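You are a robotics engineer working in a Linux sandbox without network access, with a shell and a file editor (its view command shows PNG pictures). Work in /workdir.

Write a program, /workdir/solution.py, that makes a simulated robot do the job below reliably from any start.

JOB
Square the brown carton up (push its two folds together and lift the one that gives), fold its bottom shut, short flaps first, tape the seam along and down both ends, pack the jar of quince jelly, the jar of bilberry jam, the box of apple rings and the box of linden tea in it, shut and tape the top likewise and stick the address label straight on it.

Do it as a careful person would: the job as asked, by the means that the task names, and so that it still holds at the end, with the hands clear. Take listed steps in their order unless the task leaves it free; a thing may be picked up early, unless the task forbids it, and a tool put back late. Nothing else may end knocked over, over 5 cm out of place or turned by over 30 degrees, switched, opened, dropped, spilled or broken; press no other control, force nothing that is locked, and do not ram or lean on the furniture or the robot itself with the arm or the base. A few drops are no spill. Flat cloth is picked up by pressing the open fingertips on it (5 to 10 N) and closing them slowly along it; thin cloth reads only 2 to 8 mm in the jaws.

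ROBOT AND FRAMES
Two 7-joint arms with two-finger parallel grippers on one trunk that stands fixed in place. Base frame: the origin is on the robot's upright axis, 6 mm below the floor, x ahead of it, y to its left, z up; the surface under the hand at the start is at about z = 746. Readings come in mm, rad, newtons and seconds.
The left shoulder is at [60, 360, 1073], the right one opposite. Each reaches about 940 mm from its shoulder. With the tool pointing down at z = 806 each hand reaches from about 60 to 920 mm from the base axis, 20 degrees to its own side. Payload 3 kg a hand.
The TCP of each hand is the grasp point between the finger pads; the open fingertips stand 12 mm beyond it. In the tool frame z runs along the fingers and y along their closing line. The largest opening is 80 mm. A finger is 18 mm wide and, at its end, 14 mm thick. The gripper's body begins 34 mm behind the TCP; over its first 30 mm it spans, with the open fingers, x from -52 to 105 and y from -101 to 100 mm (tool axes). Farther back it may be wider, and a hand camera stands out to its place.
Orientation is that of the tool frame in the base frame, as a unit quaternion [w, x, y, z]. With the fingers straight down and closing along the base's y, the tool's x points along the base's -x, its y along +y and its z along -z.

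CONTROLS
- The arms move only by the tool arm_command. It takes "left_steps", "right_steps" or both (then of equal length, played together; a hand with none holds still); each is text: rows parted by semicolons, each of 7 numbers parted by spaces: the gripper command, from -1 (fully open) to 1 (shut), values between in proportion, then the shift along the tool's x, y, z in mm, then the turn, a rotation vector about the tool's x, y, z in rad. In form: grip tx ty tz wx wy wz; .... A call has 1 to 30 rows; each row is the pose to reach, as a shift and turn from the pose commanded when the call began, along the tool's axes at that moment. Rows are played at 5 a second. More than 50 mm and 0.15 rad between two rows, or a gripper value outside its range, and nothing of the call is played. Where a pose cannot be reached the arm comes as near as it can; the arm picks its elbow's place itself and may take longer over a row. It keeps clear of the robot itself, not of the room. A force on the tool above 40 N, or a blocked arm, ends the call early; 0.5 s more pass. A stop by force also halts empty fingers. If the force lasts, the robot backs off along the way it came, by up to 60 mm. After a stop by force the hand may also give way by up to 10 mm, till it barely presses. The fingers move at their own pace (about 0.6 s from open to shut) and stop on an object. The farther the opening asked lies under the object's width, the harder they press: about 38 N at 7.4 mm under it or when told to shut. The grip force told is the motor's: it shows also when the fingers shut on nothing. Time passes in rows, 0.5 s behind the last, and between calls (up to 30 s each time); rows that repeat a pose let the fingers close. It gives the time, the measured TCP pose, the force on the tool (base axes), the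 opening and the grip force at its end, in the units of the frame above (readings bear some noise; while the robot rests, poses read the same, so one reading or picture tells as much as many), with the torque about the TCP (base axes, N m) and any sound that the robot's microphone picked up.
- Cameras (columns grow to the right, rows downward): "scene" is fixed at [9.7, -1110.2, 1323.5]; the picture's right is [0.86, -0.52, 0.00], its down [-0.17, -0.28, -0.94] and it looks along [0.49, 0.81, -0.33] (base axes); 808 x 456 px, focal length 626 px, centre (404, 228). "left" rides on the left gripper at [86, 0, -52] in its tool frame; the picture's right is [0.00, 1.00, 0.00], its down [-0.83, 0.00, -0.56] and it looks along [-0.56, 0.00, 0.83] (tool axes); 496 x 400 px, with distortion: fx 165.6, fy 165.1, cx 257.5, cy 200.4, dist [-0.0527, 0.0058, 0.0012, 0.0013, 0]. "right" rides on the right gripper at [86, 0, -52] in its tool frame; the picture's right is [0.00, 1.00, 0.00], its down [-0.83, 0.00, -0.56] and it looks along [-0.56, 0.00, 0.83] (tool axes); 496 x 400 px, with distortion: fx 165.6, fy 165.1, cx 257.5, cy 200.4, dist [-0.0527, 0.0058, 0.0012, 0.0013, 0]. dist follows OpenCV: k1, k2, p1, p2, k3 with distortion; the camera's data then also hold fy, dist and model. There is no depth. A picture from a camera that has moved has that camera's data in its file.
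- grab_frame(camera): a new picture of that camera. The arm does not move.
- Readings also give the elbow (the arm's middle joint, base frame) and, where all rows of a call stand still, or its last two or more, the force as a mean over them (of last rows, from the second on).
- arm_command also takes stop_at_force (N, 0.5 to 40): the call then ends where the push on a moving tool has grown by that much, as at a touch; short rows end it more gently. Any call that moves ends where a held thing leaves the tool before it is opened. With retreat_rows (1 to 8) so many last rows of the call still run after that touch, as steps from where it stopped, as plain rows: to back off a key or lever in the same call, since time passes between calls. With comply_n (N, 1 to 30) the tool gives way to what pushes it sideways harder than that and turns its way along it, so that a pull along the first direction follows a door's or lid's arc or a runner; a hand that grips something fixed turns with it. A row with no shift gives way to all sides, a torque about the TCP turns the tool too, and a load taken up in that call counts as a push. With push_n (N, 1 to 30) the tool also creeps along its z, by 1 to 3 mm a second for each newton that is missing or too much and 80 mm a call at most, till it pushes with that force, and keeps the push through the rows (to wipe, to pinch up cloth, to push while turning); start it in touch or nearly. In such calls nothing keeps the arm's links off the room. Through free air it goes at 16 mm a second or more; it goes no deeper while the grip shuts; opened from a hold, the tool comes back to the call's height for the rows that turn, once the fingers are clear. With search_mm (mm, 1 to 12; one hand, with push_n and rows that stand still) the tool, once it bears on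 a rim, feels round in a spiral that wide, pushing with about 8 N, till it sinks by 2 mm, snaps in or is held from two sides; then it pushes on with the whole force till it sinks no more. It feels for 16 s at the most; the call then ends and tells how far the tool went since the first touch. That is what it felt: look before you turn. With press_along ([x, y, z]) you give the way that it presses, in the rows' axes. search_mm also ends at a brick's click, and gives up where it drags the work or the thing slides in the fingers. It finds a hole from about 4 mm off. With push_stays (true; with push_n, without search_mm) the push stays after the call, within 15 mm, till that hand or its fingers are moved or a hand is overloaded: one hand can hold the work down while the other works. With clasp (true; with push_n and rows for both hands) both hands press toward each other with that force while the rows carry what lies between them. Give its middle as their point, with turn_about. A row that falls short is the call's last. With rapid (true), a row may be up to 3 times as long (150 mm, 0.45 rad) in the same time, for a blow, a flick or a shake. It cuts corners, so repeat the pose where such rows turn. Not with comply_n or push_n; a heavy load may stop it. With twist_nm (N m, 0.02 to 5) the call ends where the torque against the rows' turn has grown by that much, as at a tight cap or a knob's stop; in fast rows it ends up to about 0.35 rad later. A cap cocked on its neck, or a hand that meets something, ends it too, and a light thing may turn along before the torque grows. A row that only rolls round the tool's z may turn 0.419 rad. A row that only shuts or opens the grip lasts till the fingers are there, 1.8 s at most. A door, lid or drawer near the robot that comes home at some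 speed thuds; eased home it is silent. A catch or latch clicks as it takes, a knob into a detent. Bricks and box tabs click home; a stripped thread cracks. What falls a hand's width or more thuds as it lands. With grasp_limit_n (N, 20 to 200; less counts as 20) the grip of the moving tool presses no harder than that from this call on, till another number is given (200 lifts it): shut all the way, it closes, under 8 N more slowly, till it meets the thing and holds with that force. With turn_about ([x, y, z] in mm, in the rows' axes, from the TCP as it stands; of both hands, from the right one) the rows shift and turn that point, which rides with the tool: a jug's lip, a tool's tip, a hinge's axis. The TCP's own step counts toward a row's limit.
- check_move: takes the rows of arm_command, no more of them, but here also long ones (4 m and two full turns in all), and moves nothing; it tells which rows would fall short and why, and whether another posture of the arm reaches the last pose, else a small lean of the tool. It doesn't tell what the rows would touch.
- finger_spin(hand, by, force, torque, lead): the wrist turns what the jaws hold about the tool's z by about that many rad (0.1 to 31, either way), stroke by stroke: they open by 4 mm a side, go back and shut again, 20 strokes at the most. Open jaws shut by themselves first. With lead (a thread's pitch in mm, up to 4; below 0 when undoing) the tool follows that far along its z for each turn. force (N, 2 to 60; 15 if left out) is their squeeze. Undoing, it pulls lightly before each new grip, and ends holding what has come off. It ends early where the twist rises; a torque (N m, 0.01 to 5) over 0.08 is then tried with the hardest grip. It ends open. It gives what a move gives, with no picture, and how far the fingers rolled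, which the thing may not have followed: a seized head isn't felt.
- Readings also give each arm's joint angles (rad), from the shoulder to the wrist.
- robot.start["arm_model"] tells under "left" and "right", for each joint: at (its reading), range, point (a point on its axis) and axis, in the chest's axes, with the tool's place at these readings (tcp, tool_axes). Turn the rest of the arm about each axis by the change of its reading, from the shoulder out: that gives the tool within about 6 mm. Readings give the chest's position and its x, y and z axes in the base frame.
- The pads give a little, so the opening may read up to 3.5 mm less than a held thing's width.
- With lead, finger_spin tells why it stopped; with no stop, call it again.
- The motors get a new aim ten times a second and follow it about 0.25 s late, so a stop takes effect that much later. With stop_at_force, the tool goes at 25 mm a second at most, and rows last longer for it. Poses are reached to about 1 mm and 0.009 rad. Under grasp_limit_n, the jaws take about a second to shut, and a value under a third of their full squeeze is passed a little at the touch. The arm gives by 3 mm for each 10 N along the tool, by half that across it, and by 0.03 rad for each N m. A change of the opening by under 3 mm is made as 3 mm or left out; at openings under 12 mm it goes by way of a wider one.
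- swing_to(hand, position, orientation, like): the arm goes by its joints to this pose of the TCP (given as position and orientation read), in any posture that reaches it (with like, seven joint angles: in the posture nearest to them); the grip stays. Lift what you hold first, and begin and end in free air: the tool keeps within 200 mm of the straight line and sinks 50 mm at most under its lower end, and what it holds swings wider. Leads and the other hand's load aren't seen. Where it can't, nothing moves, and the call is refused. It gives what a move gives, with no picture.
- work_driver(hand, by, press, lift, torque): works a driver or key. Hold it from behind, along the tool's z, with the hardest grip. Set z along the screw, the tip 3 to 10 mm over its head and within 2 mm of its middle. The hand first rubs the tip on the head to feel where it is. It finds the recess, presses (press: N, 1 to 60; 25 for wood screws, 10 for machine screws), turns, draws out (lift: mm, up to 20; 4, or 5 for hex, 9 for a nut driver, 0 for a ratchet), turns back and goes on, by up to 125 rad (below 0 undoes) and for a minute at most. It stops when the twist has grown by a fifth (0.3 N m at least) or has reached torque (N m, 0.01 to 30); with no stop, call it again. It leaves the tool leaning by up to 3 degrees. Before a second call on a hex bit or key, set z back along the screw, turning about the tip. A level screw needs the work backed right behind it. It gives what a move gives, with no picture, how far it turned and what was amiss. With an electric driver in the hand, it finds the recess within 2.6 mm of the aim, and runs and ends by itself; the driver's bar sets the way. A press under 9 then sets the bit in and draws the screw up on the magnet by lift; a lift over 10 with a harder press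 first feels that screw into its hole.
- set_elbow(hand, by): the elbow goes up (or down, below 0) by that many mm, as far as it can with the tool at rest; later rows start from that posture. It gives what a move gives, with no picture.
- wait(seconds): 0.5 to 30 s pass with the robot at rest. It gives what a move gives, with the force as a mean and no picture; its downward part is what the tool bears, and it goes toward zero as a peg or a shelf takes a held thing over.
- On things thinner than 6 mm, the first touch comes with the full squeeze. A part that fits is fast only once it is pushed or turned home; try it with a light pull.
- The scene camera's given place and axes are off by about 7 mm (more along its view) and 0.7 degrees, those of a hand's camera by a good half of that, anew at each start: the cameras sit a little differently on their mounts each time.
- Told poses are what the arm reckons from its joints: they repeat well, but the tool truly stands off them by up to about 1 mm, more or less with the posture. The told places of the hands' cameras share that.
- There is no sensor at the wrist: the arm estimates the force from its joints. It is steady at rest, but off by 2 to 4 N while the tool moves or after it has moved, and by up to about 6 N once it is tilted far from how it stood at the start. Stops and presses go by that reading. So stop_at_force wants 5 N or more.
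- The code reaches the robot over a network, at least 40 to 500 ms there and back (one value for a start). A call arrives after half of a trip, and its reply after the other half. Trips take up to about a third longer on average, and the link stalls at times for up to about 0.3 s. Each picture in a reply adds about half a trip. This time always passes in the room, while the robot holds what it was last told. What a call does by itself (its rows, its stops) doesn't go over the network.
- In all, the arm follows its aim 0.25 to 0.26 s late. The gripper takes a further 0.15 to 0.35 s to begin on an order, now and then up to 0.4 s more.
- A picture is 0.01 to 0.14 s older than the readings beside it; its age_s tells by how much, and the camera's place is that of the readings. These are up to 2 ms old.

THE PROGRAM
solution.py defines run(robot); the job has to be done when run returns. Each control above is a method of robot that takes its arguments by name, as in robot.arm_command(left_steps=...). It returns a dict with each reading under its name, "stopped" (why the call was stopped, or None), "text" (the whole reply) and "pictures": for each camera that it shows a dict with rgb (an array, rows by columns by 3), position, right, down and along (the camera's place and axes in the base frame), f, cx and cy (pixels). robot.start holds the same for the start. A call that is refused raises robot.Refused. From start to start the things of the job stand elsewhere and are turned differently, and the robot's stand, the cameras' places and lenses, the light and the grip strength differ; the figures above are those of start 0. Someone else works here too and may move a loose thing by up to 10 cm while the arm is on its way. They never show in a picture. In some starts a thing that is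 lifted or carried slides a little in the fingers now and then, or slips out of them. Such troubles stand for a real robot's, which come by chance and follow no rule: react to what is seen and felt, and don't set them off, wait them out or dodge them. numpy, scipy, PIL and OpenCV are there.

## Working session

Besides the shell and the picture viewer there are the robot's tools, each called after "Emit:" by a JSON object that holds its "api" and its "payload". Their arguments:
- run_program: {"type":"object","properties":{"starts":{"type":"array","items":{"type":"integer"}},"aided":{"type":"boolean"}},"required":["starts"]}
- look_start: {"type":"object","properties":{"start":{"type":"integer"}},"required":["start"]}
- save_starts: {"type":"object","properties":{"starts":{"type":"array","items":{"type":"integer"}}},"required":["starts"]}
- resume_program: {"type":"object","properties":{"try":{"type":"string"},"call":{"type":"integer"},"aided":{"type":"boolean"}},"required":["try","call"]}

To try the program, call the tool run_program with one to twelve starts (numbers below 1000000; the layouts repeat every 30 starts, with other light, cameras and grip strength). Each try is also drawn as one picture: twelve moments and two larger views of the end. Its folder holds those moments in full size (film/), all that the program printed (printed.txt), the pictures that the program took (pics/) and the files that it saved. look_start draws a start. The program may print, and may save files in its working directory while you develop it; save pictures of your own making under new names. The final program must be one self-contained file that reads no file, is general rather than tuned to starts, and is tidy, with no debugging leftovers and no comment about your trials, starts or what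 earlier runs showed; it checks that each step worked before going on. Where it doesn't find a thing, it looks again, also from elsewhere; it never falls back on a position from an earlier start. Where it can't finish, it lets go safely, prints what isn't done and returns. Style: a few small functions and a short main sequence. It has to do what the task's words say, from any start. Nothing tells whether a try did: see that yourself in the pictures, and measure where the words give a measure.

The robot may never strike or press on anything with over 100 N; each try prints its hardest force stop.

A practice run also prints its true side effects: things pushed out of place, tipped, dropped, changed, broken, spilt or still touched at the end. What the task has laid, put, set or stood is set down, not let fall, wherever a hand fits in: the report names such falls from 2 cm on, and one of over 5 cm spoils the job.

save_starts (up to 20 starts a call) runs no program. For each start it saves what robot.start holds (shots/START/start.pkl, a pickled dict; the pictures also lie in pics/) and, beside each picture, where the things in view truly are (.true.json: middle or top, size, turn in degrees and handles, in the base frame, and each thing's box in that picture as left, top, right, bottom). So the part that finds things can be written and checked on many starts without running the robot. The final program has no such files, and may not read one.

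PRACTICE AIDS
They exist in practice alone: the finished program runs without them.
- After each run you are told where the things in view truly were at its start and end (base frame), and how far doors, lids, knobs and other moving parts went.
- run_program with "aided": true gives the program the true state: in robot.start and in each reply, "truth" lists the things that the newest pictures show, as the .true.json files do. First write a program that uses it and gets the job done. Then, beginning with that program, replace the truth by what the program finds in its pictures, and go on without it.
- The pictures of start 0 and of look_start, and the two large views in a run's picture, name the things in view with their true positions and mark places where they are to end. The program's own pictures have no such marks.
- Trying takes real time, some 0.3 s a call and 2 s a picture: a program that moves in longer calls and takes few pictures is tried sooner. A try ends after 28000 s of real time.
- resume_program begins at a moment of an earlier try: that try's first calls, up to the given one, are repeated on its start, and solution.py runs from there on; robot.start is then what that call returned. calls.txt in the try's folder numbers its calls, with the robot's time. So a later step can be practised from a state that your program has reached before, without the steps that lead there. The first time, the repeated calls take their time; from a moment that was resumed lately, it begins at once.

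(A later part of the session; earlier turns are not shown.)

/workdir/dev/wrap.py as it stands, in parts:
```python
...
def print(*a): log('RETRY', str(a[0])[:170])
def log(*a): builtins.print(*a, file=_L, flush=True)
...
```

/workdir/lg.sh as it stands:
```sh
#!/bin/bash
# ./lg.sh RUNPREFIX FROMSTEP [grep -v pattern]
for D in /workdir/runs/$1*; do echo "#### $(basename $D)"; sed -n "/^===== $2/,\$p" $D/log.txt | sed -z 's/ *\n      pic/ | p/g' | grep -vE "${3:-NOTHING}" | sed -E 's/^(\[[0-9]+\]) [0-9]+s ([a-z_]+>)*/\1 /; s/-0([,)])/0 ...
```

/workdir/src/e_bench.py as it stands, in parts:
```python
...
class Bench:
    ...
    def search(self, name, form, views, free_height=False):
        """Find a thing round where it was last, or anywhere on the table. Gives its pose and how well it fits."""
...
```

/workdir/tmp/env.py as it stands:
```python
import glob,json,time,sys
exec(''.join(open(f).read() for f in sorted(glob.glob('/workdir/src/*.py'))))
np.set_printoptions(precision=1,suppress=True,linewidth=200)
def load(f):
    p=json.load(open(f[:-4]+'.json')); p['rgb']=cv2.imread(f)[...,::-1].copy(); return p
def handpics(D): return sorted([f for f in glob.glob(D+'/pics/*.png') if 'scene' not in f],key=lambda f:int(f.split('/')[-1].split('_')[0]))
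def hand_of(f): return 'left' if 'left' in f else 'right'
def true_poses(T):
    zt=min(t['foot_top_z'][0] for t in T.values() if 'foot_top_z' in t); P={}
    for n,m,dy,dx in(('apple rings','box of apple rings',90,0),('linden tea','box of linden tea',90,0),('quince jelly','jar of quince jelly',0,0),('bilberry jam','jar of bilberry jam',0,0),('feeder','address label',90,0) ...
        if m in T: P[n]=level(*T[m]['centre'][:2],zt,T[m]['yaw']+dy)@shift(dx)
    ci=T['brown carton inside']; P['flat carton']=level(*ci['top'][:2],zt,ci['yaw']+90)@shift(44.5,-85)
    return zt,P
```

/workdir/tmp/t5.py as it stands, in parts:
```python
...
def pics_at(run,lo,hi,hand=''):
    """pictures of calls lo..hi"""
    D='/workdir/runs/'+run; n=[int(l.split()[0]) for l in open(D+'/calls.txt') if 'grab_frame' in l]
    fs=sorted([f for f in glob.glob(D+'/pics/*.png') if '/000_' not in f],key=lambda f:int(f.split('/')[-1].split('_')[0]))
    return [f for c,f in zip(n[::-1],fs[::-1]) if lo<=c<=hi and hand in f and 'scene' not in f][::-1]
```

```bash
cd /workdir; W=170 ./lg.sh 102_start20 tape_bottom | sed -n '/CHECK gun/,$p' | sed -n '1,34p' | grep -vE "^\[[0-9]+\] (travel|let_go|grip|feel)"; cd tmp; cat > t79.py <<'E'
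from t5 import *
L=open('/workdir/runs/102_start20/log.txt').read().split('\n')
ims=[]
for i,l in enumerate(L):
    if l.startswith('CHECK tape'):
        n=[int(re.match(r'\[(\d+)\]',x).group(1)) for x in L[:i] if 'look_at_ends' in x][-2:]
        ims.append(np.vstack([cv2.imread(pics_at('102_start20',k+1,k+1)[0]) for k in n]))
cv2.imwrite('m.png',np.hstack(ims))
E
python3 t79.py
```

```text
CHECK gun 0.475 [ -0.7 0. 29.7 141.8 -51.5 31. ] 24.5
[371] <lambda>>lay_tape:1356 L(397,104,1013) g79 
[372] <lambda>>lay_tape:1357 L(398,104,959) g79 
[373] <lambda>>lay_tape:1358 L(398,104,932) e(1,-1,3) F(-2,-1,12) g78 
[374] creep:552 L(398,104,932) e(1,-1,4) F(-2,-1,13) g78 
[375] <lambda>>lay_tape>run_gun:1353 R(671,178,1033) g22 
[376] <genexpr>>run_gun:1353 R(656,175,1034) g22 
[377] <genexpr>>run_gun:1353 R(654,174,1034) e(1,0,0) F(7,0,-5) g22 
[378] <genexpr>>run_gun:1353 R(652,173,1033) e(1,0,0) F(8,0,-4) g22 ## heard: rip
[380] <lambda>>lay_tape>run_gun:1353 R(572,152,1101) e(1,-1,5) F(5,0,6) g22 ## heard: rip, rip
[381] <lambda>>lay_tape:1367 L(450,182,956) g79 E(107,476,1375) 
[382] <lambda>>lay_tape:1368 L(450,182,933) e(0,-1,7) F(-7,1,28) g79 E(131,477,1369) 
[384] <lambda>>lay_tape>run_gun:1353 R(263,75,1071) e(0,0,2) F(4,-1,2) g22 E(132,477,1369) ## heard: rip, rip, rip, rip, rip
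[386] <lambda>>lay_tape>run_gun:1353 R(176,53,974) g22 E(132,477,1369) 
[387] <lambda>>lay_tape>creep:552 R(178,53,973) e(-0.5,-0.5,-0.5) F(0,-2,-3) g22 E(132,477,1369) ## heard: rip
[388] <lambda>>lay_tape>creep:552 R(177,54,974) e(-2.0,-0.3,-0.2) F(-1,-3,-3) g22 E(132,477,1369) 
[390] <lambda>>lay_tape>run_gun:1353 R(268,76,1036) g22 E(132,478,1369) 
[391] <lambda>>lay_tape>run_gun:1353 R(257,73,1130) e(-1,0,0) F(2,-2,-6) g22 E(132,478,1369) ## heard: snap
[392] <lambda>>lay_tape:1375 L(417,306,1050) g79 
[393] <lambda>>lay_tape>run_gun:1353 R(471,128,1170) e(0,0,-1) F(3,0,-6) g22 
 [402] see carton True (.67,.64) (468.1,121.9,103.8) true B w=88 c(466.0,122.5,867.0) yaw-76
CHECK tape 1.0 1.0 0.15
RETRY tape_bottom: the tape does not cover the seam and both ends
 [420] see carton True (.68,.67) (467.9,122.0,103.6) true B w=88 c(466.0,122.5,867.0) yaw-76
```

View /workdir/tmp/m.png

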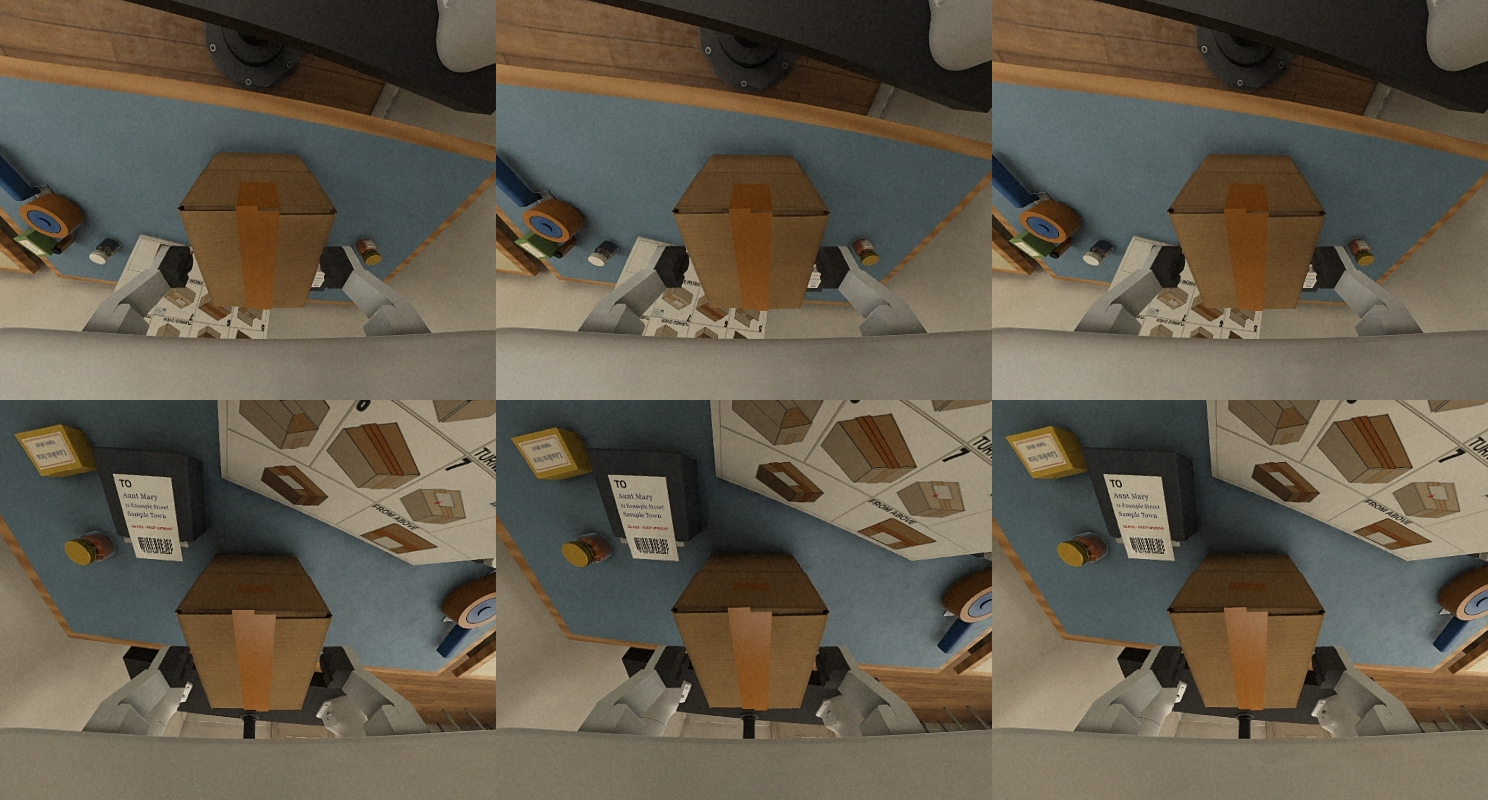

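```bash
cd /workdir && ls && cat tmp/t79.py && cat src/i_tape.py && wc -l src/*.py
```

```text
__pycache__
b.sh
dev
ed.py
last.sh
lg.sh
mk.sh
pics
pp.py
runs
shots
show.py
sm.sh
solution.py
src
src_c12
src_c8
start0
tmp
x.sh
from t5 import *
L=open('/workdir/runs/102_start20/log.txt').read().split('\n')
ims=[]
for i,l in enumerate(L):
    if l.startswith('CHECK tape'):
        n=[int(re.match(r'\[(\d+)\]',x).group(1)) for x in L[:i] if 'look_at_ends' in x][-2:]
        ims.append(np.vstack([cv2.imread(pics_at('102_start20',k+1,k+1)[0]) for k in n]))
cv2.imwrite('m.png',np.hstack(ims))
# ------------------------------------------------------------------ taping

# The roller's way: along the seam, over the top face, and the gun's pitch.
TO_FAR_END = [(165, 80, 88), (150, -50, 100)]
ONTO_SEAM = [(132, -3, 100), (131, 5, 98), (127, 12, 95), (120, 12, 92), (116, 5, 92), (70, 5, 92)]
ALONG_SEAM = [(40, 5, 92), (0, 5, 80), (-50, 4, 60), (-110, 3, 45)]
TO_NEAR_END = [(-120, 4, 40), (-128, 4, 30), (-137, -1, 20), (-139, -12, 12), (-136, -16, 12)]
ON_NEAR_END = (-131.5, -16, 12)
CUT = [(-128, -55, 12), (-130, -55, 25), (-131, -55, 45), (-136, -55, 55), (-140, -55, 65), (-160, -55, 65)]
AWAY = [(-170, 40, 65), (50, 80, 65)]


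def gun_grip(bench, top):
    """See from the left hand how the gun lies in the right one. Gives the hand's pose in the gun's frame."""
    raised = above(bench.arms.aimed['right'], 200)
    bench.travel({'left': top @ shift(-30, 0, 280) @ aim('left', pitch=-40), 'right': raised})
    bench.arms.lead('right', top @ shift(y=-170) @ gun_at(130, 100, 85), top @ gun_at(*TO_FAR_END[0]))
    hand = bench.arms.pose('right')
    pose, quality = fit(GUN_IN_HAND, bench.look(['left']), hand @ inv(GUN_GRIP) @ turn(X, 90))
    grip = turn(X, 90) @ inv(pose) @ hand
    return grip if quality > .35 else GUN_GRIP


def lay_tape(bench, top):
    """The left hand holds the flaps down while the right one runs the gun up the far end, along and down the near."""
    if not bench.unmoved('carton', ['left']):
        raise Failed('the carton has been moved')
    arms, grip = bench.arms, gun_grip(bench, top)

    def run_gun(way, **pace):
        arms.heard = ''
        arms.lead('right', *(top @ gun_at(*place, grip) for place in way), **pace)
        return arms.heard
    astride = top @ tips((-70, 0, 0), DOWN)
    arms.lead('left', above(astride, 80))
    arms.lead('left', above(astride, 25), speed=80)
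    arms.lead('left', above(astride, -4), speed=25)
    arms.bear(['left'], 4.5)
    top = above(top, (arms.pose('left') - astride)[2, 3])
    run_gun(TO_FAR_END)
    caught = next((along for along in range(133, 116, -2) if 'rip' in run_gun([(along, -50, 100)], speed=15)), None)
    if not caught:
        raise Failed('the tape does not catch')
    run_gun([(caught, -10, 100), *ONTO_SEAM], speed=20)
    beside = top @ tips((0, 62, -9), aim('left', 40, 90), 9)
    arms.lead('left', above(astride, 40), shift(0, 150, 60) @ astride, above(beside, 30))
    arms.lead('left', beside, speed=25)
    run_gun(ALONG_SEAM, speed=30)
    run_gun(TO_NEAR_END, speed=25, spin=20)
    arms.creep(['right'], top[:3, 0], 2, slack=8)
    top = arms.aimed['right'] @ inv(gun_at(*ON_NEAR_END, grip))
    run_gun(CUT, speed=25, spin=15)
    run_gun(AWAY[:1], speed=100)
    arms.lead('left', above(beside, 35), top @ shift(0, 190, 130) @ aim('left', 0, 45), speed=120)
    run_gun(AWAY[1:])


def look_at_ends(bench):
    """Views of the shut carton from beyond each of its ends."""
    frame = above(bench.at['carton'], size_of(bench, 'carton')[2] + 90)
    hand, views = 'left' if frame[1, 3] > 0 else 'right', []
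    for end in (1, -1):
        bench.travel({hand: frame @ level(0, end * 150, 0, -end * 90) @ DOWN}, 200)
        views += bench.look([hand])
    bench.home([hand])
    return views


def is_taped(bench, height):
    """Whether tape, which is redder than the card beside it, shows along the seam and well down both ends."""
    top, views = above(bench.at['carton'], height + CARD), look_at_ends(bench)

    def contrast(view, strip):
        red, green, _ = np.log(sample(view.smooth, view.project(apply(top, [strip, strip * (5, 1, 1)]))) + 1).T
        return (red - green) @ (1, -1)
    seam = np.maximum(*(contrast(view, grid((-9, 9), range(-110, 111, 10), (0,))) for view in views))
    ends = [contrast(view, grid((-9, 9), (end * 124,), range(-40, -10, 3))) for view, end in zip(views, (1, -1))]
    return all(np.mean(part > .07) > .8 for part in (seam, *ends))


def tape(bench, height):
    """Tape the flaps at a height shut."""
    slide_shut(bench, height, bench.spots['taping'])
    top = above(look_over(bench), height + CARD) @ turn(Z, -90)
    bench.home()
    try:
        carry(bench, 'tape gun', lambda *_: lay_tape(bench, top))
    except Failed as failure:
        print(f'tape gun: {failure}')
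        clear_hands(bench)
    bench.locate('carton')
    if not is_taped(bench, height):
        raise Failed('the tape does not cover the seam and both ends')


def tape_bottom(bench):
    tape(bench, BOTTOM_RIM)


def tape_top(bench):
    tape(bench, TOP_RIM)


   87 src/a_geo.py
   96 src/b_shapes.py
  192 src/c_vision.py
  187 src/d_arms.py
  178 src/e_bench.py
   84 src/f_poses.py
  321 src/g_plan.py
  176 src/h_carton.py
  103 src/i_tape.py
   57 src/j_pack.py
   87 src/k_label.py
   38 src/z_main.py
 1606 total
```

```bash
cd /workdir && cat tmp/t5.py && grep -n "look_at_ends\|CHECK" runs/102_start20/log.txt | head -40; ls runs/102_start20 | head -30; cat b.sh
```

```text
from env import *
import json,re
class Fake:
    start={h+k:v for h in SIDE for k,v in(('_position',[0,0,0]),('_orientation',[1,0,0,0]))}
exec(re.search(r'def thaw.*?(?=^def run)',open('/workdir/dev/wrap.py').read(),re.S|re.M).group(0))
def bench_of(run,step):
    b=Bench(Fake()); vars(b).update(thaw(json.load(open(sorted(glob.glob('/workdir/runs/%s*/state_%s.json'%(run,step)))[0]))['bench'])); return b
def views_of(b,fs,gap=80): return [View(hand_of(f),load(f),gap,b.mounts[hand_of(f)]) for f in fs]
def S(P,q): return '%s %.1f q%.2f |'%(P[:2,3],yaw_of(P),q)
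if __name__=='__main__':
  b=bench_of('047','tape_bottom')
  fs=handpics('/workdir/runs/047_start1'); print([f.split('/')[-1] for f in fs[-22:]][:8])
  b.shapes['carton']=BOTTOM_UP[0]; vs=views_of(b,fs[-18:-16]); print(S(*b.search('carton',vs,level(510,70,740,92))))
  fs=handpics('/workdir/runs/046_start1'); print([f.split('/')[-1] for f in fs[-12:]])
  for pair in (fs[-10:-8],fs[-8:-6],fs[-10:-6],fs[-3:-2]):
    vs=views_of(b,pair); print(*[S(*fit(f,vs,level(510,70,b.top,92))) for f in BOTTOM_UP])
def pics_at(run,lo,hi,hand=''):
    """pictures of calls lo..hi"""
    D='/workdir/runs/'+run; n=[int(l.split()[0]) for l in open(D+'/calls.txt') if 'grab_frame' in l]
    fs=sorted([f for f in glob.glob(D+'/pics/*.png') if '/000_' not in f],key=lambda f:int(f.split('/')[-1].split('_')[0]))
    return [f for c,f in zip(n[::-1],fs[::-1]) if lo<=c<=hi and hand in f and 'scene' not in f][::-1]
11:CHECK drop at (500,460,1059)
14:CHECK fallen quince jelly (0.19,0.68,0.18) (62,52,52) (547.5,468.9,17.9) true ['(548,468,756,-72,98)']
28:CHECK end quince jelly ['(538,462,761,0)']
36:CHECK drop at (576,-245,1060)
39:CHECK fallen bilberry jam (0.98,0.28,0.62) (52,52,62) (550.0,-237.6,-173.4) true ['(549,-238,761,100,0)']
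52:CHECK end bilberry jam ['(720,-280,761,0)']
60:CHECK drop at (408,-298,1060)
63:CHECK fallen apple rings (0.92,0.73,0.59,0.48) (85,52,40) (345.5,-260.8,24.7) true ['(344,-261,750,115,0)']
76:CHECK end apple rings ['(758,-501,750,0)']
91:CHECK drop at (460,324,1060)
94:CHECK fallen linden tea (0.85,0.87,0.58,0.36) (75,48,36) (467.6,316.9,-39.9) true ['(467,317,748,50,0)']
107:CHECK end linden tea ['(680,481,748,0)']
192:CHECK gun 0.475 [ -0.7   0.   29.7 141.8 -51.5  31. ] 24.5
217:[403] 718s look_at_ends>travel:1384 L(322,86,1008) e(-0,-0,0) F(2,1,1) g79 
218:[405] 724s look_at_ends>travel:1384 L(614,157,1008) e(0,-0,-0) F(1,0,2) g79 
219:CHECK tape 1.0 1.0 0.15
238:CHECK gun 0.509375 [ -1.4  -0.   29.  141.1 -51.5  29.5] 23.7
263:[471] 862s look_at_ends>travel:1384 L(319,90,1008) e(-0,0,1) F(0,2,2) g79 
264:[473] 868s look_at_ends>travel:1384 L(611,157,1009) e(-0,-0,1) F(-1,1,1) g79 
265:CHECK tape 1.0 1.0 0.0
284:CHECK gun 0.440625 [ -1.    0.   30.2 141.5 -51.5  32.7] 23.8
309:[539] 1007s look_at_ends>travel:1384 L(319,90,1008) e(-0,0,-0) F(-0,-0,1) g79 
310:[541] 1013s look_at_ends>travel:1384 L(612,157,1008) e(-0,0,0) F(0,-1,3) g79 
311:CHECK tape 1.0 1.0 0.05
calls.txt
film
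film.png
log.txt
pics
printed.txt
solution.py
state_drop_goods.json
state_fold_bottom.json
state_square_up.json
state_stand_up.json
state_survey.json
state_tape_bottom.json
truth.json
#!/bin/bash
# [WATCH=a,b] ./b.sh [LAST|-] [RUNPREFIXES(comma) STEP [AS]]
cd /workdir
{ cat src/*.py; echo "WATCH = [w for w in '$WATCH'.split(',') if w]"; L=${1:--}; [ "$L" = - ] && echo "LAST = None" || echo "LAST = '$L'"
cat dev/wrap.py
python3 - "$2" "$3" "$4" <<'PY'
import sys, glob, json
S = []
for p in filter(None, sys.argv[1].split(',')):
    for f in sorted(glob.glob('runs/%s*/state_%s.json' % (p, sys.argv[2]))):
        s = json.load(open(f)); s['step'] = sys.argv[3] or s['step']; S.append(s); print('resume', f.split('/')[1], s['calls'], file=sys.stderr)
print("STATES = json.loads('''%s''')" % json.dumps(S))
PY
} > solution.py
python3 -m py_compile solution.py
python3 dev/lint.py
```

```bash
cd /workdir/tmp && cat > t80.py <<'E'
from t5 import *
L=open('/workdir/runs/102_start20/log.txt').read().split('\n')
ims=[]
for i,l in enumerate(L):
    if l.startswith('CHECK tape'):
        n=[int(re.match(r'\[(\d+)\]',x).group(1)) for x in L[:i] if 'look_at_ends' in x][-2:]
        im=cv2.imread(pics_at('102_start20',n[1]+1,n[1]+1)[0])
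        im=im[150:400,130:380]
        im=np.clip((im/255.)**.55*255,0,255).astype(np.uint8)
        ims.append(cv2.resize(im,None,fx=2.4,fy=2.4,interpolation=cv2.INTER_CUBIC))
cv2.imwrite('m.png',np.hstack(ims))
E
python3 t80.py
```

```text
(no output)
```

View /workdir/tmp/m.png

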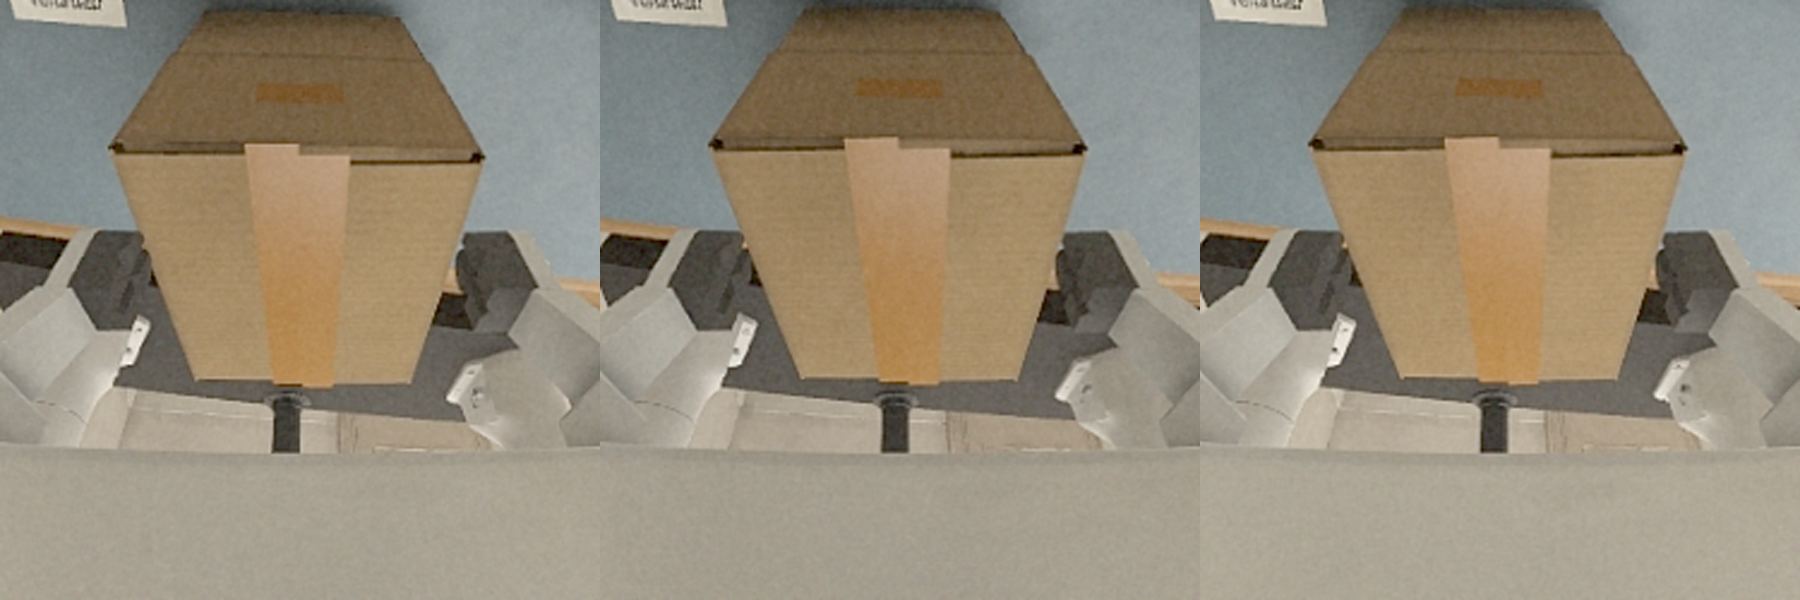

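```bash
cd /workdir && sed -n 186,216p runs/102_start20/log.txt | cut -c1-200; echo; sed -n 238,255p runs/102_start20/log.txt | cut -c1-200; grep -h "CHECK tape" runs/09[5-9]*/log.txt runs/10*/log.txt | sort | uniq -c | sort -rn | head -20
```

```text
[363] 616s take>close_in>grip:1009 R(543,-435,754) e(-0,0,-0) F(-2,-1,0) g30 
[364] 618s carry>take>close_in:1010 R(558,-429,754) e(-0,0,-0) F(-3,-1,-3) g30 
[365] 619s take>close_in>grip:1011 R(558,-429,754) e(-0,0,-0) F(-4,1,0) g22 
[366] 621s tape_bottom>tape>carry:1111 R(558,-429,854) e(-0,0,-1) F(-1,0,-6) g22 
[368] 624s gun_grip>travel:1337 L(436,114,1201) e(0,-1,0) F(-0,-0,0) g79 R(558,-430,1054) e(-0,-0,-0) F(-2,0,-4) g22 
[369] 630s lay_tape>gun_grip:1338 R(652,174,1174) e(0,1,-0) F(2,-1,-5) g22 
CHECK gun 0.475 [ -0.7   0.   29.7 141.8 -51.5  31. ] 24.5
[371] 631s carry><lambda>>lay_tape:1356 L(397,104,1013) e(0,-0,0) F(1,1,1) g79 
[372] 633s carry><lambda>>lay_tape:1357 L(398,104,959) e(1,-1,1) F(0,0,3) g79 
[373] 635s carry><lambda>>lay_tape:1358 L(398,104,932) e(1,-1,3) F(-2,-1,12) g78 
[374] 636s lay_tape>bear>creep:552 L(398,104,932) e(1,-1,4) F(-2,-1,13) g78 
[375] 638s <lambda>>lay_tape>run_gun:1353 R(671,178,1033) e(-1,0,-0) F(2,-2,-5) g22 
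[376] 640s lay_tape><genexpr>>run_gun:1353 R(656,175,1034) e(1,1,1) F(5,-1,-5) g22 
[377] 641s lay_tape><genexpr>>run_gun:1353 R(654,174,1034) e(1,0,0) F(7,-0,-5) g22 
[378] 642s lay_tape><genexpr>>run_gun:1353 R(652,173,1033) e(1,-0,-0) F(8,0,-4) g22 ## heard: rip
[380] 651s <lambda>>lay_tape>run_gun:1353 R(572,152,1101) e(1,-1,5) F(5,-0,6) g22 ## heard: rip, rip
[381] 656s carry><lambda>>lay_tape:1367 L(450,182,956) e(-0,-0,-0) F(0,3,1) g79 E(107,476,1375) 
[382] 658s carry><lambda>>lay_tape:1368 L(450,182,933) e(-0,-1,7) F(-7,1,28) g79 E(131,477,1369) 
[384] 670s <lambda>>lay_tape>run_gun:1353 R(263,75,1071) e(-0,-0,2) F(4,-1,2) g22 E(132,477,1369) ## heard: rip, rip, rip, rip, rip
[386] 678s <lambda>>lay_tape>run_gun:1353 R(176,53,974) e(-0,-0,0) F(2,-2,-4) g22 E(132,477,1369) 
[387] 679s <lambda>>lay_tape>creep:552 R(178,53,973) e(-0.5,-0.5,-0.5) F(0,-2,-3) g22 E(132,477,1369) ## heard: rip
[388] 680s <lambda>>lay_tape>creep:552 R(177,54,974) e(-2.0,-0.3,-0.2) F(-1,-3,-3) g22 E(132,477,1369) 
[390] 690s <lambda>>lay_tape>run_gun:1353 R(268,76,1036) e(0,-0,-0) F(4,-0,-5) g22 E(132,478,1369) 
[391] 692s <lambda>>lay_tape>run_gun:1353 R(257,73,1130) e(-1,-0,-0) F(2,-2,-6) g22 E(132,478,1369) ## heard: snap
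[392] 695s carry><lambda>>lay_tape:1375 L(417,306,1050) e(-0,1,0) F(0,-1,2) g79 
[393] 697s <lambda>>lay_tape>run_gun:1353 R(471,128,1170) e(0,0,-1) F(3,-0,-6) g22 
[394] 703s set_down>travel:1039 R(558,-430,794) e(0,0,-0) F(-1,0,-5) g22 
[395] 705s carry>set_down>feel:510 R(558,-429,755) e(0,0,0) F(-2,2,-3) g22 
[396] 708s set_down>let_go>grip:522 R(558,-430,755) e(0,0,0) F(-1,1,1) g44 
[397] 710s carry>set_down>let_go:524 R(541,-435,822) e(-0,0,-0) F(-0,0,-1) g44 
   [402] in_place carton True (.67,.64) (468.1,121.9,103.8) true lb=90 rb=90 fb=90 bb=90 w=88 c(466.0,122.5,867.0) yaw-76

CHECK gun 0.509375 [ -1.4  -0.   29.  141.1 -51.5  29.5] 23.7
[439] 776s carry><lambda>>lay_tape:1356 L(397,105,1012) e(-0,0,-1) F(-0,0,0) g79 
[440] 777s carry><lambda>>lay_tape:1357 L(397,104,958) e(0,0,-0) F(1,1,0) g79 
[441] 779s carry><lambda>>lay_tape:1358 L(397,104,931) e(0,-0,2) F(-0,1,6) g79 
[442] 780s lay_tape>bear>creep:552 L(397,103,931) e(0,-1,4) F(-1,2,12) g79 
[443] 782s <lambda>>lay_tape>run_gun:1353 R(669,182,1031) e(-1,0,0) F(3,-1,-4) g22 
[444] 784s lay_tape><genexpr>>run_gun:1353 R(654,177,1031) e(1,-0,0) F(6,1,-4) g22 
[445] 785s lay_tape><genexpr>>run_gun:1353 R(653,176,1032) e(2,-0,1) F(8,0,-5) g22 
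[446] 786s lay_tape><genexpr>>run_gun:1353 R(651,176,1032) e(2,-0,1) F(9,1,-5) g22 ## heard: rip
[448] 796s <lambda>>lay_tape>run_gun:1353 R(571,155,1101) e(1,-0,7) F(7,1,11) g22 ## heard: rip
[449] 800s carry><lambda>>lay_tape:1367 L(448,183,954) e(0,-0,-0) F(-0,1,2) g79 E(107,478,1374) 
[450] 802s carry><lambda>>lay_tape:1368 L(448,182,933) e(-0,-1,8) F(-4,0,37) g79 E(130,477,1370) 
[452] 815s <lambda>>lay_tape>run_gun:1353 R(264,72,1070) e(-0,-0,3) F(3,-1,3) g22 E(130,477,1370) ## heard: rip, rip, rip, rip, rip
[454] 823s <lambda>>lay_tape>run_gun:1353 R(177,50,972) e(-0,-0,0) F(2,-1,-4) g22 E(130,477,1370) 
[455] 824s <lambda>>lay_tape>creep:552 R(178,50,973) e(-0.5,-0.2,0.7) F(1,-1,-4) g22 E(130,477,1370) 
[456] 825s <lambda>>lay_tape>creep:552 R(179,50,972) e(-1.2,-0.5,-0.4) F(-2,-2,-4) g22 E(130,477,1370) ## heard: rip
[458] 835s <lambda>>lay_tape>run_gun:1353 R(268,74,1033) e(-0,0,-0) F(3,-1,-4) g22 E(130,477,1370) 
[459] 838s <lambda>>lay_tape>run_gun:1353 R(258,71,1128) e(-0,-0,-0) F(2,-1,-5) g22 E(130,477,1370) ## heard: snap
      7 CHECK tape 1.0 1.0 1.0
      1 CHECK tape 1.0 1.0 0.15
      1 CHECK tape 1.0 1.0 0.05
      1 CHECK tape 1.0 1.0 0.0
```

```bash
cd /workdir && cat src/d_arms.py src/f_poses.py
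```

```text
# ------------------------------------------------------------------ the arms

DOWN, DRAWN_BACK = turn(Y, 180), shift(z=-70)
HOME_JOINTS = [0.1, 0, 0, 2.3, 0, 1.0, 0.1]
SHOULDERS, WRIST = {'left': (60, 360, 1073), 'right': (60, -360, 1073)}, (0, 0, -207)


class Failed(Exception):
    """A step did not work."""


class Blocked(Failed):
    """A hand has met something."""


class Unreachable(Failed):
    """An arm has not got to a pose."""


class Slipped(Failed):
    """What was held has left the fingers."""


def aim(hand, lean=0, twist=0, pitch=0):
    """Fingers down, then: pitch lifts the camera, twist swings it outward, lean lays the wrist outward."""
    return turn(X, -SIDE[hand] * lean) @ turn(Z, -SIDE[hand] * twist) @ turn(Y, pitch) @ DOWN


def tips(point, orientation, x=0, y=0):
    """The tool pose that puts a spot of the fingertips' plane on a point."""
    return shift(*point) @ orientation @ shift(-x, -y, -12)


def both(pose_of, *args, frame=np.eye(4)):
    return {hand: frame @ pose_of(hand, *args) for hand in SIDE}


def moved(change, poses):
    return {hand: change @ pose for hand, pose in poses.items()}


def twist_of(hand, pose):
    """A pose's twist, within the turn that the wrist can make."""
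    _, _, z, w = Rotation.from_matrix((pose @ DOWN)[:3, :3]).as_quat()
    return wrap(-SIDE[hand] * 2 * np.degrees(np.arctan2(z, w)) - 45) + 45


def reach_to(hand, points):
    """The level distance of points from the hand's shoulder."""
    return norm((points - SHOULDERS[hand])[..., :2], axis=-1)


def strain(hand, pose):
    """Zero where a hand is at ease; it grows toward the ends of the reach and of the wrist."""
    x, y, _ = (apply(pose, WRIST) - SHOULDERS[hand]) * (1, SIDE[hand], 1)
    reach, wrist = np.hypot(x, y), twist_of(hand, pose) + np.degrees(np.arctan2(y, x)) - 45
    outward = pose[:2, 2] @ (x, SIDE[hand] * y) / reach
    return max(0, abs(wrist) - 135) + max(0, abs(reach - 530) - 200) + 200 * max(0, outward - .3)


def stretch(hand, pose):
    """How far the wrist is from the shoulder."""
    x, y, z = apply(pose, WRIST) - SHOULDERS[hand]
    return np.hypot(np.hypot(x, y) - 88, z)


def eased(hand, pose):
    """A hand that points down is tilted about the TCP where its elbow would have to fold or stretch fully."""
    for _ in range(3 if pose[2, 2] < -.8 else 0):
        x, y, _ = apply(pose, WRIST) - SHOULDERS[hand]
        outward = np.clip(stretch(hand, pose), 228, 700) - stretch(hand, pose)
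        pose = pose @ turn(np.array([-y, x, 0]) / np.hypot(x, y) @ pose[:3, :3], outward / 3.6)
    return pose


def paced(start, end, speed=240, spin=42):
    """Rows from some hands' poses to others, at speed (mm/s) and spin (deg/s) at the most."""
    steps = [step(start[hand], end[hand]) for hand in start]
    count = int(5 * max(max(norm(way) / speed, np.degrees(norm(angle)) / spin) for way, angle in steps)) + 1
    return [{hand: between(start[hand], end[hand], (i + 1) / count) for hand in start} for i in range(count)]


class Arms:
    """Moves both hands through poses in the base frame."""

    def __init__(self, robot):
        self.robot, self.reply, self.heard = robot, robot.start, ''
        self.aimed = both(self.pose)
        self.opening = dict.fromkeys(SIDE, 80)

    def pose(self, hand):
        pose = shift(*self.reply[hand + '_position'])
        pose[:3, :3] = Rotation.from_quat(np.roll(self.reply[hand + '_orientation'], -1)).as_matrix()
        return pose

    def gap(self, hand):
        return self.reply[hand + '_finger_gap']

    def call(self, control, **arguments):
        try:
            self.reply = getattr(self.robot, control)(**arguments)
        except self.robot.Refused as refusal:
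            raise Failed(str(refusal))
        text, stopped = self.reply['text'], self.reply['stopped']
        self.heard += ' '.join(line for line in text.splitlines() if 'heard' in line)
        if stopped or 'out of reach' in text and control != 'set_elbow':
            self.aimed = both(self.pose)
            if not stopped:
                raise Unreachable('a pose was out of reach')
            raise (Slipped if 'left the tool' in stopped else Blocked if 'force' in stopped else Failed)(stopped)

    def row(self, hand, pose):
        numbers = [1 - self.opening[hand] / 40, *np.concatenate(step(self.aimed[hand], pose))]
        return ' '.join(f'{number:.5f}' for number in numbers)

    def move(self, *waypoints, speed=220, spin=40, **options):
        """Go through waypoints, each a dict of poses by hand."""
        rows = [{hand: self.aimed[hand] for waypoint in waypoints for hand in waypoint}]
        for waypoint in waypoints:
            for row in paced(rows[-1], {**rows[-1], **waypoint}, speed, spin):
                rows += paced(rows[-1], {hand: eased(hand, row[hand]) for hand in row})
        rows.append(rows[-1])
        for first in range(1, len(rows), 30):
            batch = rows[first:first + 30]
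            steps = {hand + '_steps': '; '.join(self.row(hand, row[hand]) for row in batch) for hand in batch[0]}
            self.call('arm_command', **steps, **options)
            self.aimed.update(batch[-1])

    def lead(self, hand, *poses, **options):
        self.move(*({hand: pose} for pose in poses), **options)

    def feel(self, hand, pose, early=0):
        """Go gently to a pose. A touch ends the move, and may come that much early."""
        try:
            self.lead(hand, pose, stop_at_force=12)
        except Blocked:
            if apart(self.pose(hand), pose, 0) > early:
                raise

    def grip(self, hands, gap, limit=200):
        self.opening.update(dict.fromkeys(hands, gap))
        self.move(*[{hand: self.aimed[hand] for hand in hands}] * 3, grasp_limit_n=limit)

    def let_go(self, hands):
        """Open the fingers a little and draw the hands back along them."""
        for hand in hands:
            self.grip([hand], min(80, self.gap(hand) + 22))
            with suppress(Unreachable):
                self.lead(hand, self.aimed[hand] @ DRAWN_BACK, speed=100)
            self.opening[hand] = 80

    def swing(self, hand, pose):
        orientation = np.roll(Rotation.from_matrix(pose[:3, :3]).as_quat(), 1)
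        self.call('swing_to', hand=hand, position=pose[:3, 3].tolist(), orientation=orientation.tolist(),
                  like=HOME_JOINTS)
        self.aimed[hand] = pose

    def travel(self, goals, height):
        """Rise to a height, cross over with the wrists turning the way that they can, and come down to the goals."""
        def high(poses):
            return {hand: above(poses[hand], max(0, height - poses[hand][2, 3])) for hand in goals}
        start, end, middle = high(self.aimed), high(goals), {}
        for hand in goals:
            middle[hand] = between(start[hand], end[hand], .5)
            twists = twist_of(hand, start[hand]), twist_of(hand, end[hand])
            if np.ptp(twists) > 140:
                middle[hand] = shift(*middle[hand][:3, 3]) @ aim(hand, twist=np.mean(twists))
        self.move(start, middle, end, goals)

    def creep(self, hands, direction, depth, slack):
        """Creep along a direction till each hand is held back by depth: a light, springy press. Tells if it is."""
        gone = 0
        while gone < depth + slack:
            missing = {hand: depth - apply(self.aimed[hand] - self.pose(hand), Z * 12) @ direction for hand in hands}
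            if max(map(abs, missing.values())) < .8:
                return True
            self.move({hand: shift(*direction * missing[hand]) @ self.aimed[hand] for hand in hands}, speed=15)
            gone += max(map(abs, missing.values()))
        return False

    def bear(self, hands, depth, slack=12):
        """Bear down lightly on what is under the fingertips. Gives the poses that do so."""
        if not self.creep(hands, -Z, depth, slack):
            raise Failed('there was nothing to press on')
        return {hand: self.aimed[hand] for hand in hands}


# ------------------------------------------------------------------ hand poses at the carton
# The carton's frame stands on the table under its middle, with y along its length.

FLAT_TO_TUBE = shift(y=HALF_WIDTH)
GUN_GRIP = shift(-30, -17, 25) @ turn(Y, -15) @ DOWN
BEHIND_PLATE = [shift(-51, -17, 27) @ turn(Y, 8) @ turn(Z, roll) for roll in (0, 180)]
SECOND_GRIP = shift(-80, -17, 26) @ turn(Y, -20) @ turn(Z, 180) @ DOWN
ON_LYING_LID = [shift(30, 0, 27) @ turn(Y, tilt) @ turn(Z, yaw) @ DOWN for tilt, yaw in ((22, 180), (47, 0))]
LAYING_OVER = shift(-24, 0, 47) @ turn(Y, -60) @ turn(Z, 180) @ DOWN
ROLLER = np.array([142.5, -51.5, 29])
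LABEL_PLACE = level(40, 0, TOP_RIM + CARD, -90)


def fold_push(hand, angle, depth=0):
    """The fingertips' edge in the notch of a fold, with the short walls at an angle. The left fold stays down."""
    if hand == 'left':
        lean = np.interp(angle, (20, 50, 92), (12, 15, 38))
        height = 18 * sin(lean) + np.interp(lean, (12, 26, 38), (0, 2.5, 8.5))
        return tips((0, HALF_LENGTH + CARD * sin(angle) - depth * cos(angle), height), aim(hand, lean, 90), -9)
    radius = 2 * HALF_WIDTH - depth
    return tips((0, -HALF_LENGTH - radius * cos(angle), CARD + radius * sin(angle)), aim(hand, 6, 90), -9)


def fold_side(hand):
    """The same fingertips on the table, just outside the flat carton's fold."""
    return shift(0, SIDE[hand] * 12, -8 * (hand == 'right')) @ fold_push(hand, 2)


def flap_tuck(angle):
    """The left fingertips on the lying carton's left bottom flap."""
    point = -46.5 - 55 * cos(angle) - CARD * sin(angle), HALF_LENGTH - 55 * sin(angle) + CARD * cos(angle), 103
    return tips(point, turn(Z, angle / 2) @ aim('left', 80, -90))


def clasp(hand, height, roll, off=0):
    """Open fingertips on an end wall, rolled about the carton's length, with the wrist raised."""
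    tilt = 14 * cos(roll)
    point = 0, SIDE[hand] * (HALF_LENGTH + off + 7 * abs(sin(tilt))), 0
    return shift(z=height) @ turn(Y, roll) @ tips(point, aim(hand, 90 - tilt, -90))


def on_flap(hinge, angle, radius):
    """Distance from the carton's middle and height over the hinge of a spot on a flap's outer face."""
    return hinge - radius * sin(angle) + CARD * cos(angle), radius * cos(angle) + CARD * sin(angle)


def edge_press(hand, angle, depth):
    """Shut fingers on the free edge of the short flap on the hand's side."""
    along, height = on_flap(HALF_LENGTH - 2 * cos(angle), angle, FLAP - 2 * sin(angle))
    return tips((-2, SIDE[hand] * along, height - CARD - depth), aim(hand, pitch=22), -9)


def short_press(hand, angle):
    """The right hand from the side on its short flap, or the open left one from above, at last astride both."""
    if hand == 'left':
        along, height = on_flap(HALF_LENGTH, angle, 78)
        return tips((2, along, height - CARD), aim(hand, np.interp(angle, (72, 92), (15, 0)), pitch=22), -9, 42)
    along, height = on_flap(HALF_LENGTH - 5, min(angle + 5, 88), 30)
    return tips((-87, -along, height - CARD), aim(hand, 80, -90), -9)


def long_pinch(hand, angle, off=0):
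    """A hand from the side round the end of a long flap: the right has the near one, the left the far one."""
    pose = shift(-HALF_WIDTH) @ turn(Y, angle) @ shift(-2, -110 - off, 72) @ aim('right', 80, -90)
    return turn(Z, 90 + 90 * SIDE[hand]) @ pose


def long_press(hand, angle, rise=0):
    """Shut fingers from above on the same long flap."""
    across, height = on_flap(HALF_WIDTH, angle, 68)
    orientation = aim('right', 20 if hand == 'right' else 0, 90)
    return turn(Z, 90 + 90 * SIDE[hand]) @ tips((-across, -95, height + rise), orientation, 9, -12)


def label_pinch(swivel=0, tilt=0):
    """The left hand from the side round a corner of the label, in the label's frame. A tilt dips the free edge."""
    return tips((-48, 22, 0), turn(X, -tilt) @ turn(Z, swivel) @ aim('left', 59))


def gun_at(along, height, pitch, grip=GUN_GRIP):
    """The right hand with the gun's roller over the seam (along x), the gun's nose pitched down."""
    return shift(along, 0, height) @ turn(Y, pitch) @ turn(X, 90) @ shift(*-ROLLER) @ grip
```

```bash
cd /workdir && cat > tmp/t81.py <<'E'
import glob,re,sys
for f in sorted(glob.glob('runs/0[6-9]*/log.txt')+glob.glob('runs/1*/log.txt')):
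    L=open(f).read().split('\n'); out=[]
    for i,l in enumerate(L):
        if l.startswith('CHECK gun '):
            seg=[]
            for m in L[i+1:i+40]:
                if m.startswith('CHECK gun '): break
                if '<genexpr>>run_gun' in m: seg.append(re.search(r'F\(([^,]*)',m).group(1))
                if 'bear>creep' in m and 'lay_tape' in m: b=re.search(r'F\([^,]*,[^,]*,([^)]*)',m).group(1)
                if m.startswith('CHECK tape'): seg.append('>'+m[11:]); break
            out.append('b%s:'%b+','.join(seg))
    if out: print(f.split('/')[1],' | '.join(out))
E
python3 tmp/t81.py | tail -62
```

```text
Traceback (most recent call last):
  File "/workdir/tmp/t81.py", line 12, in <module>
    out.append('b%s:'%b+','.join(seg))
                      ^
NameError: name 'b' is not defined
```

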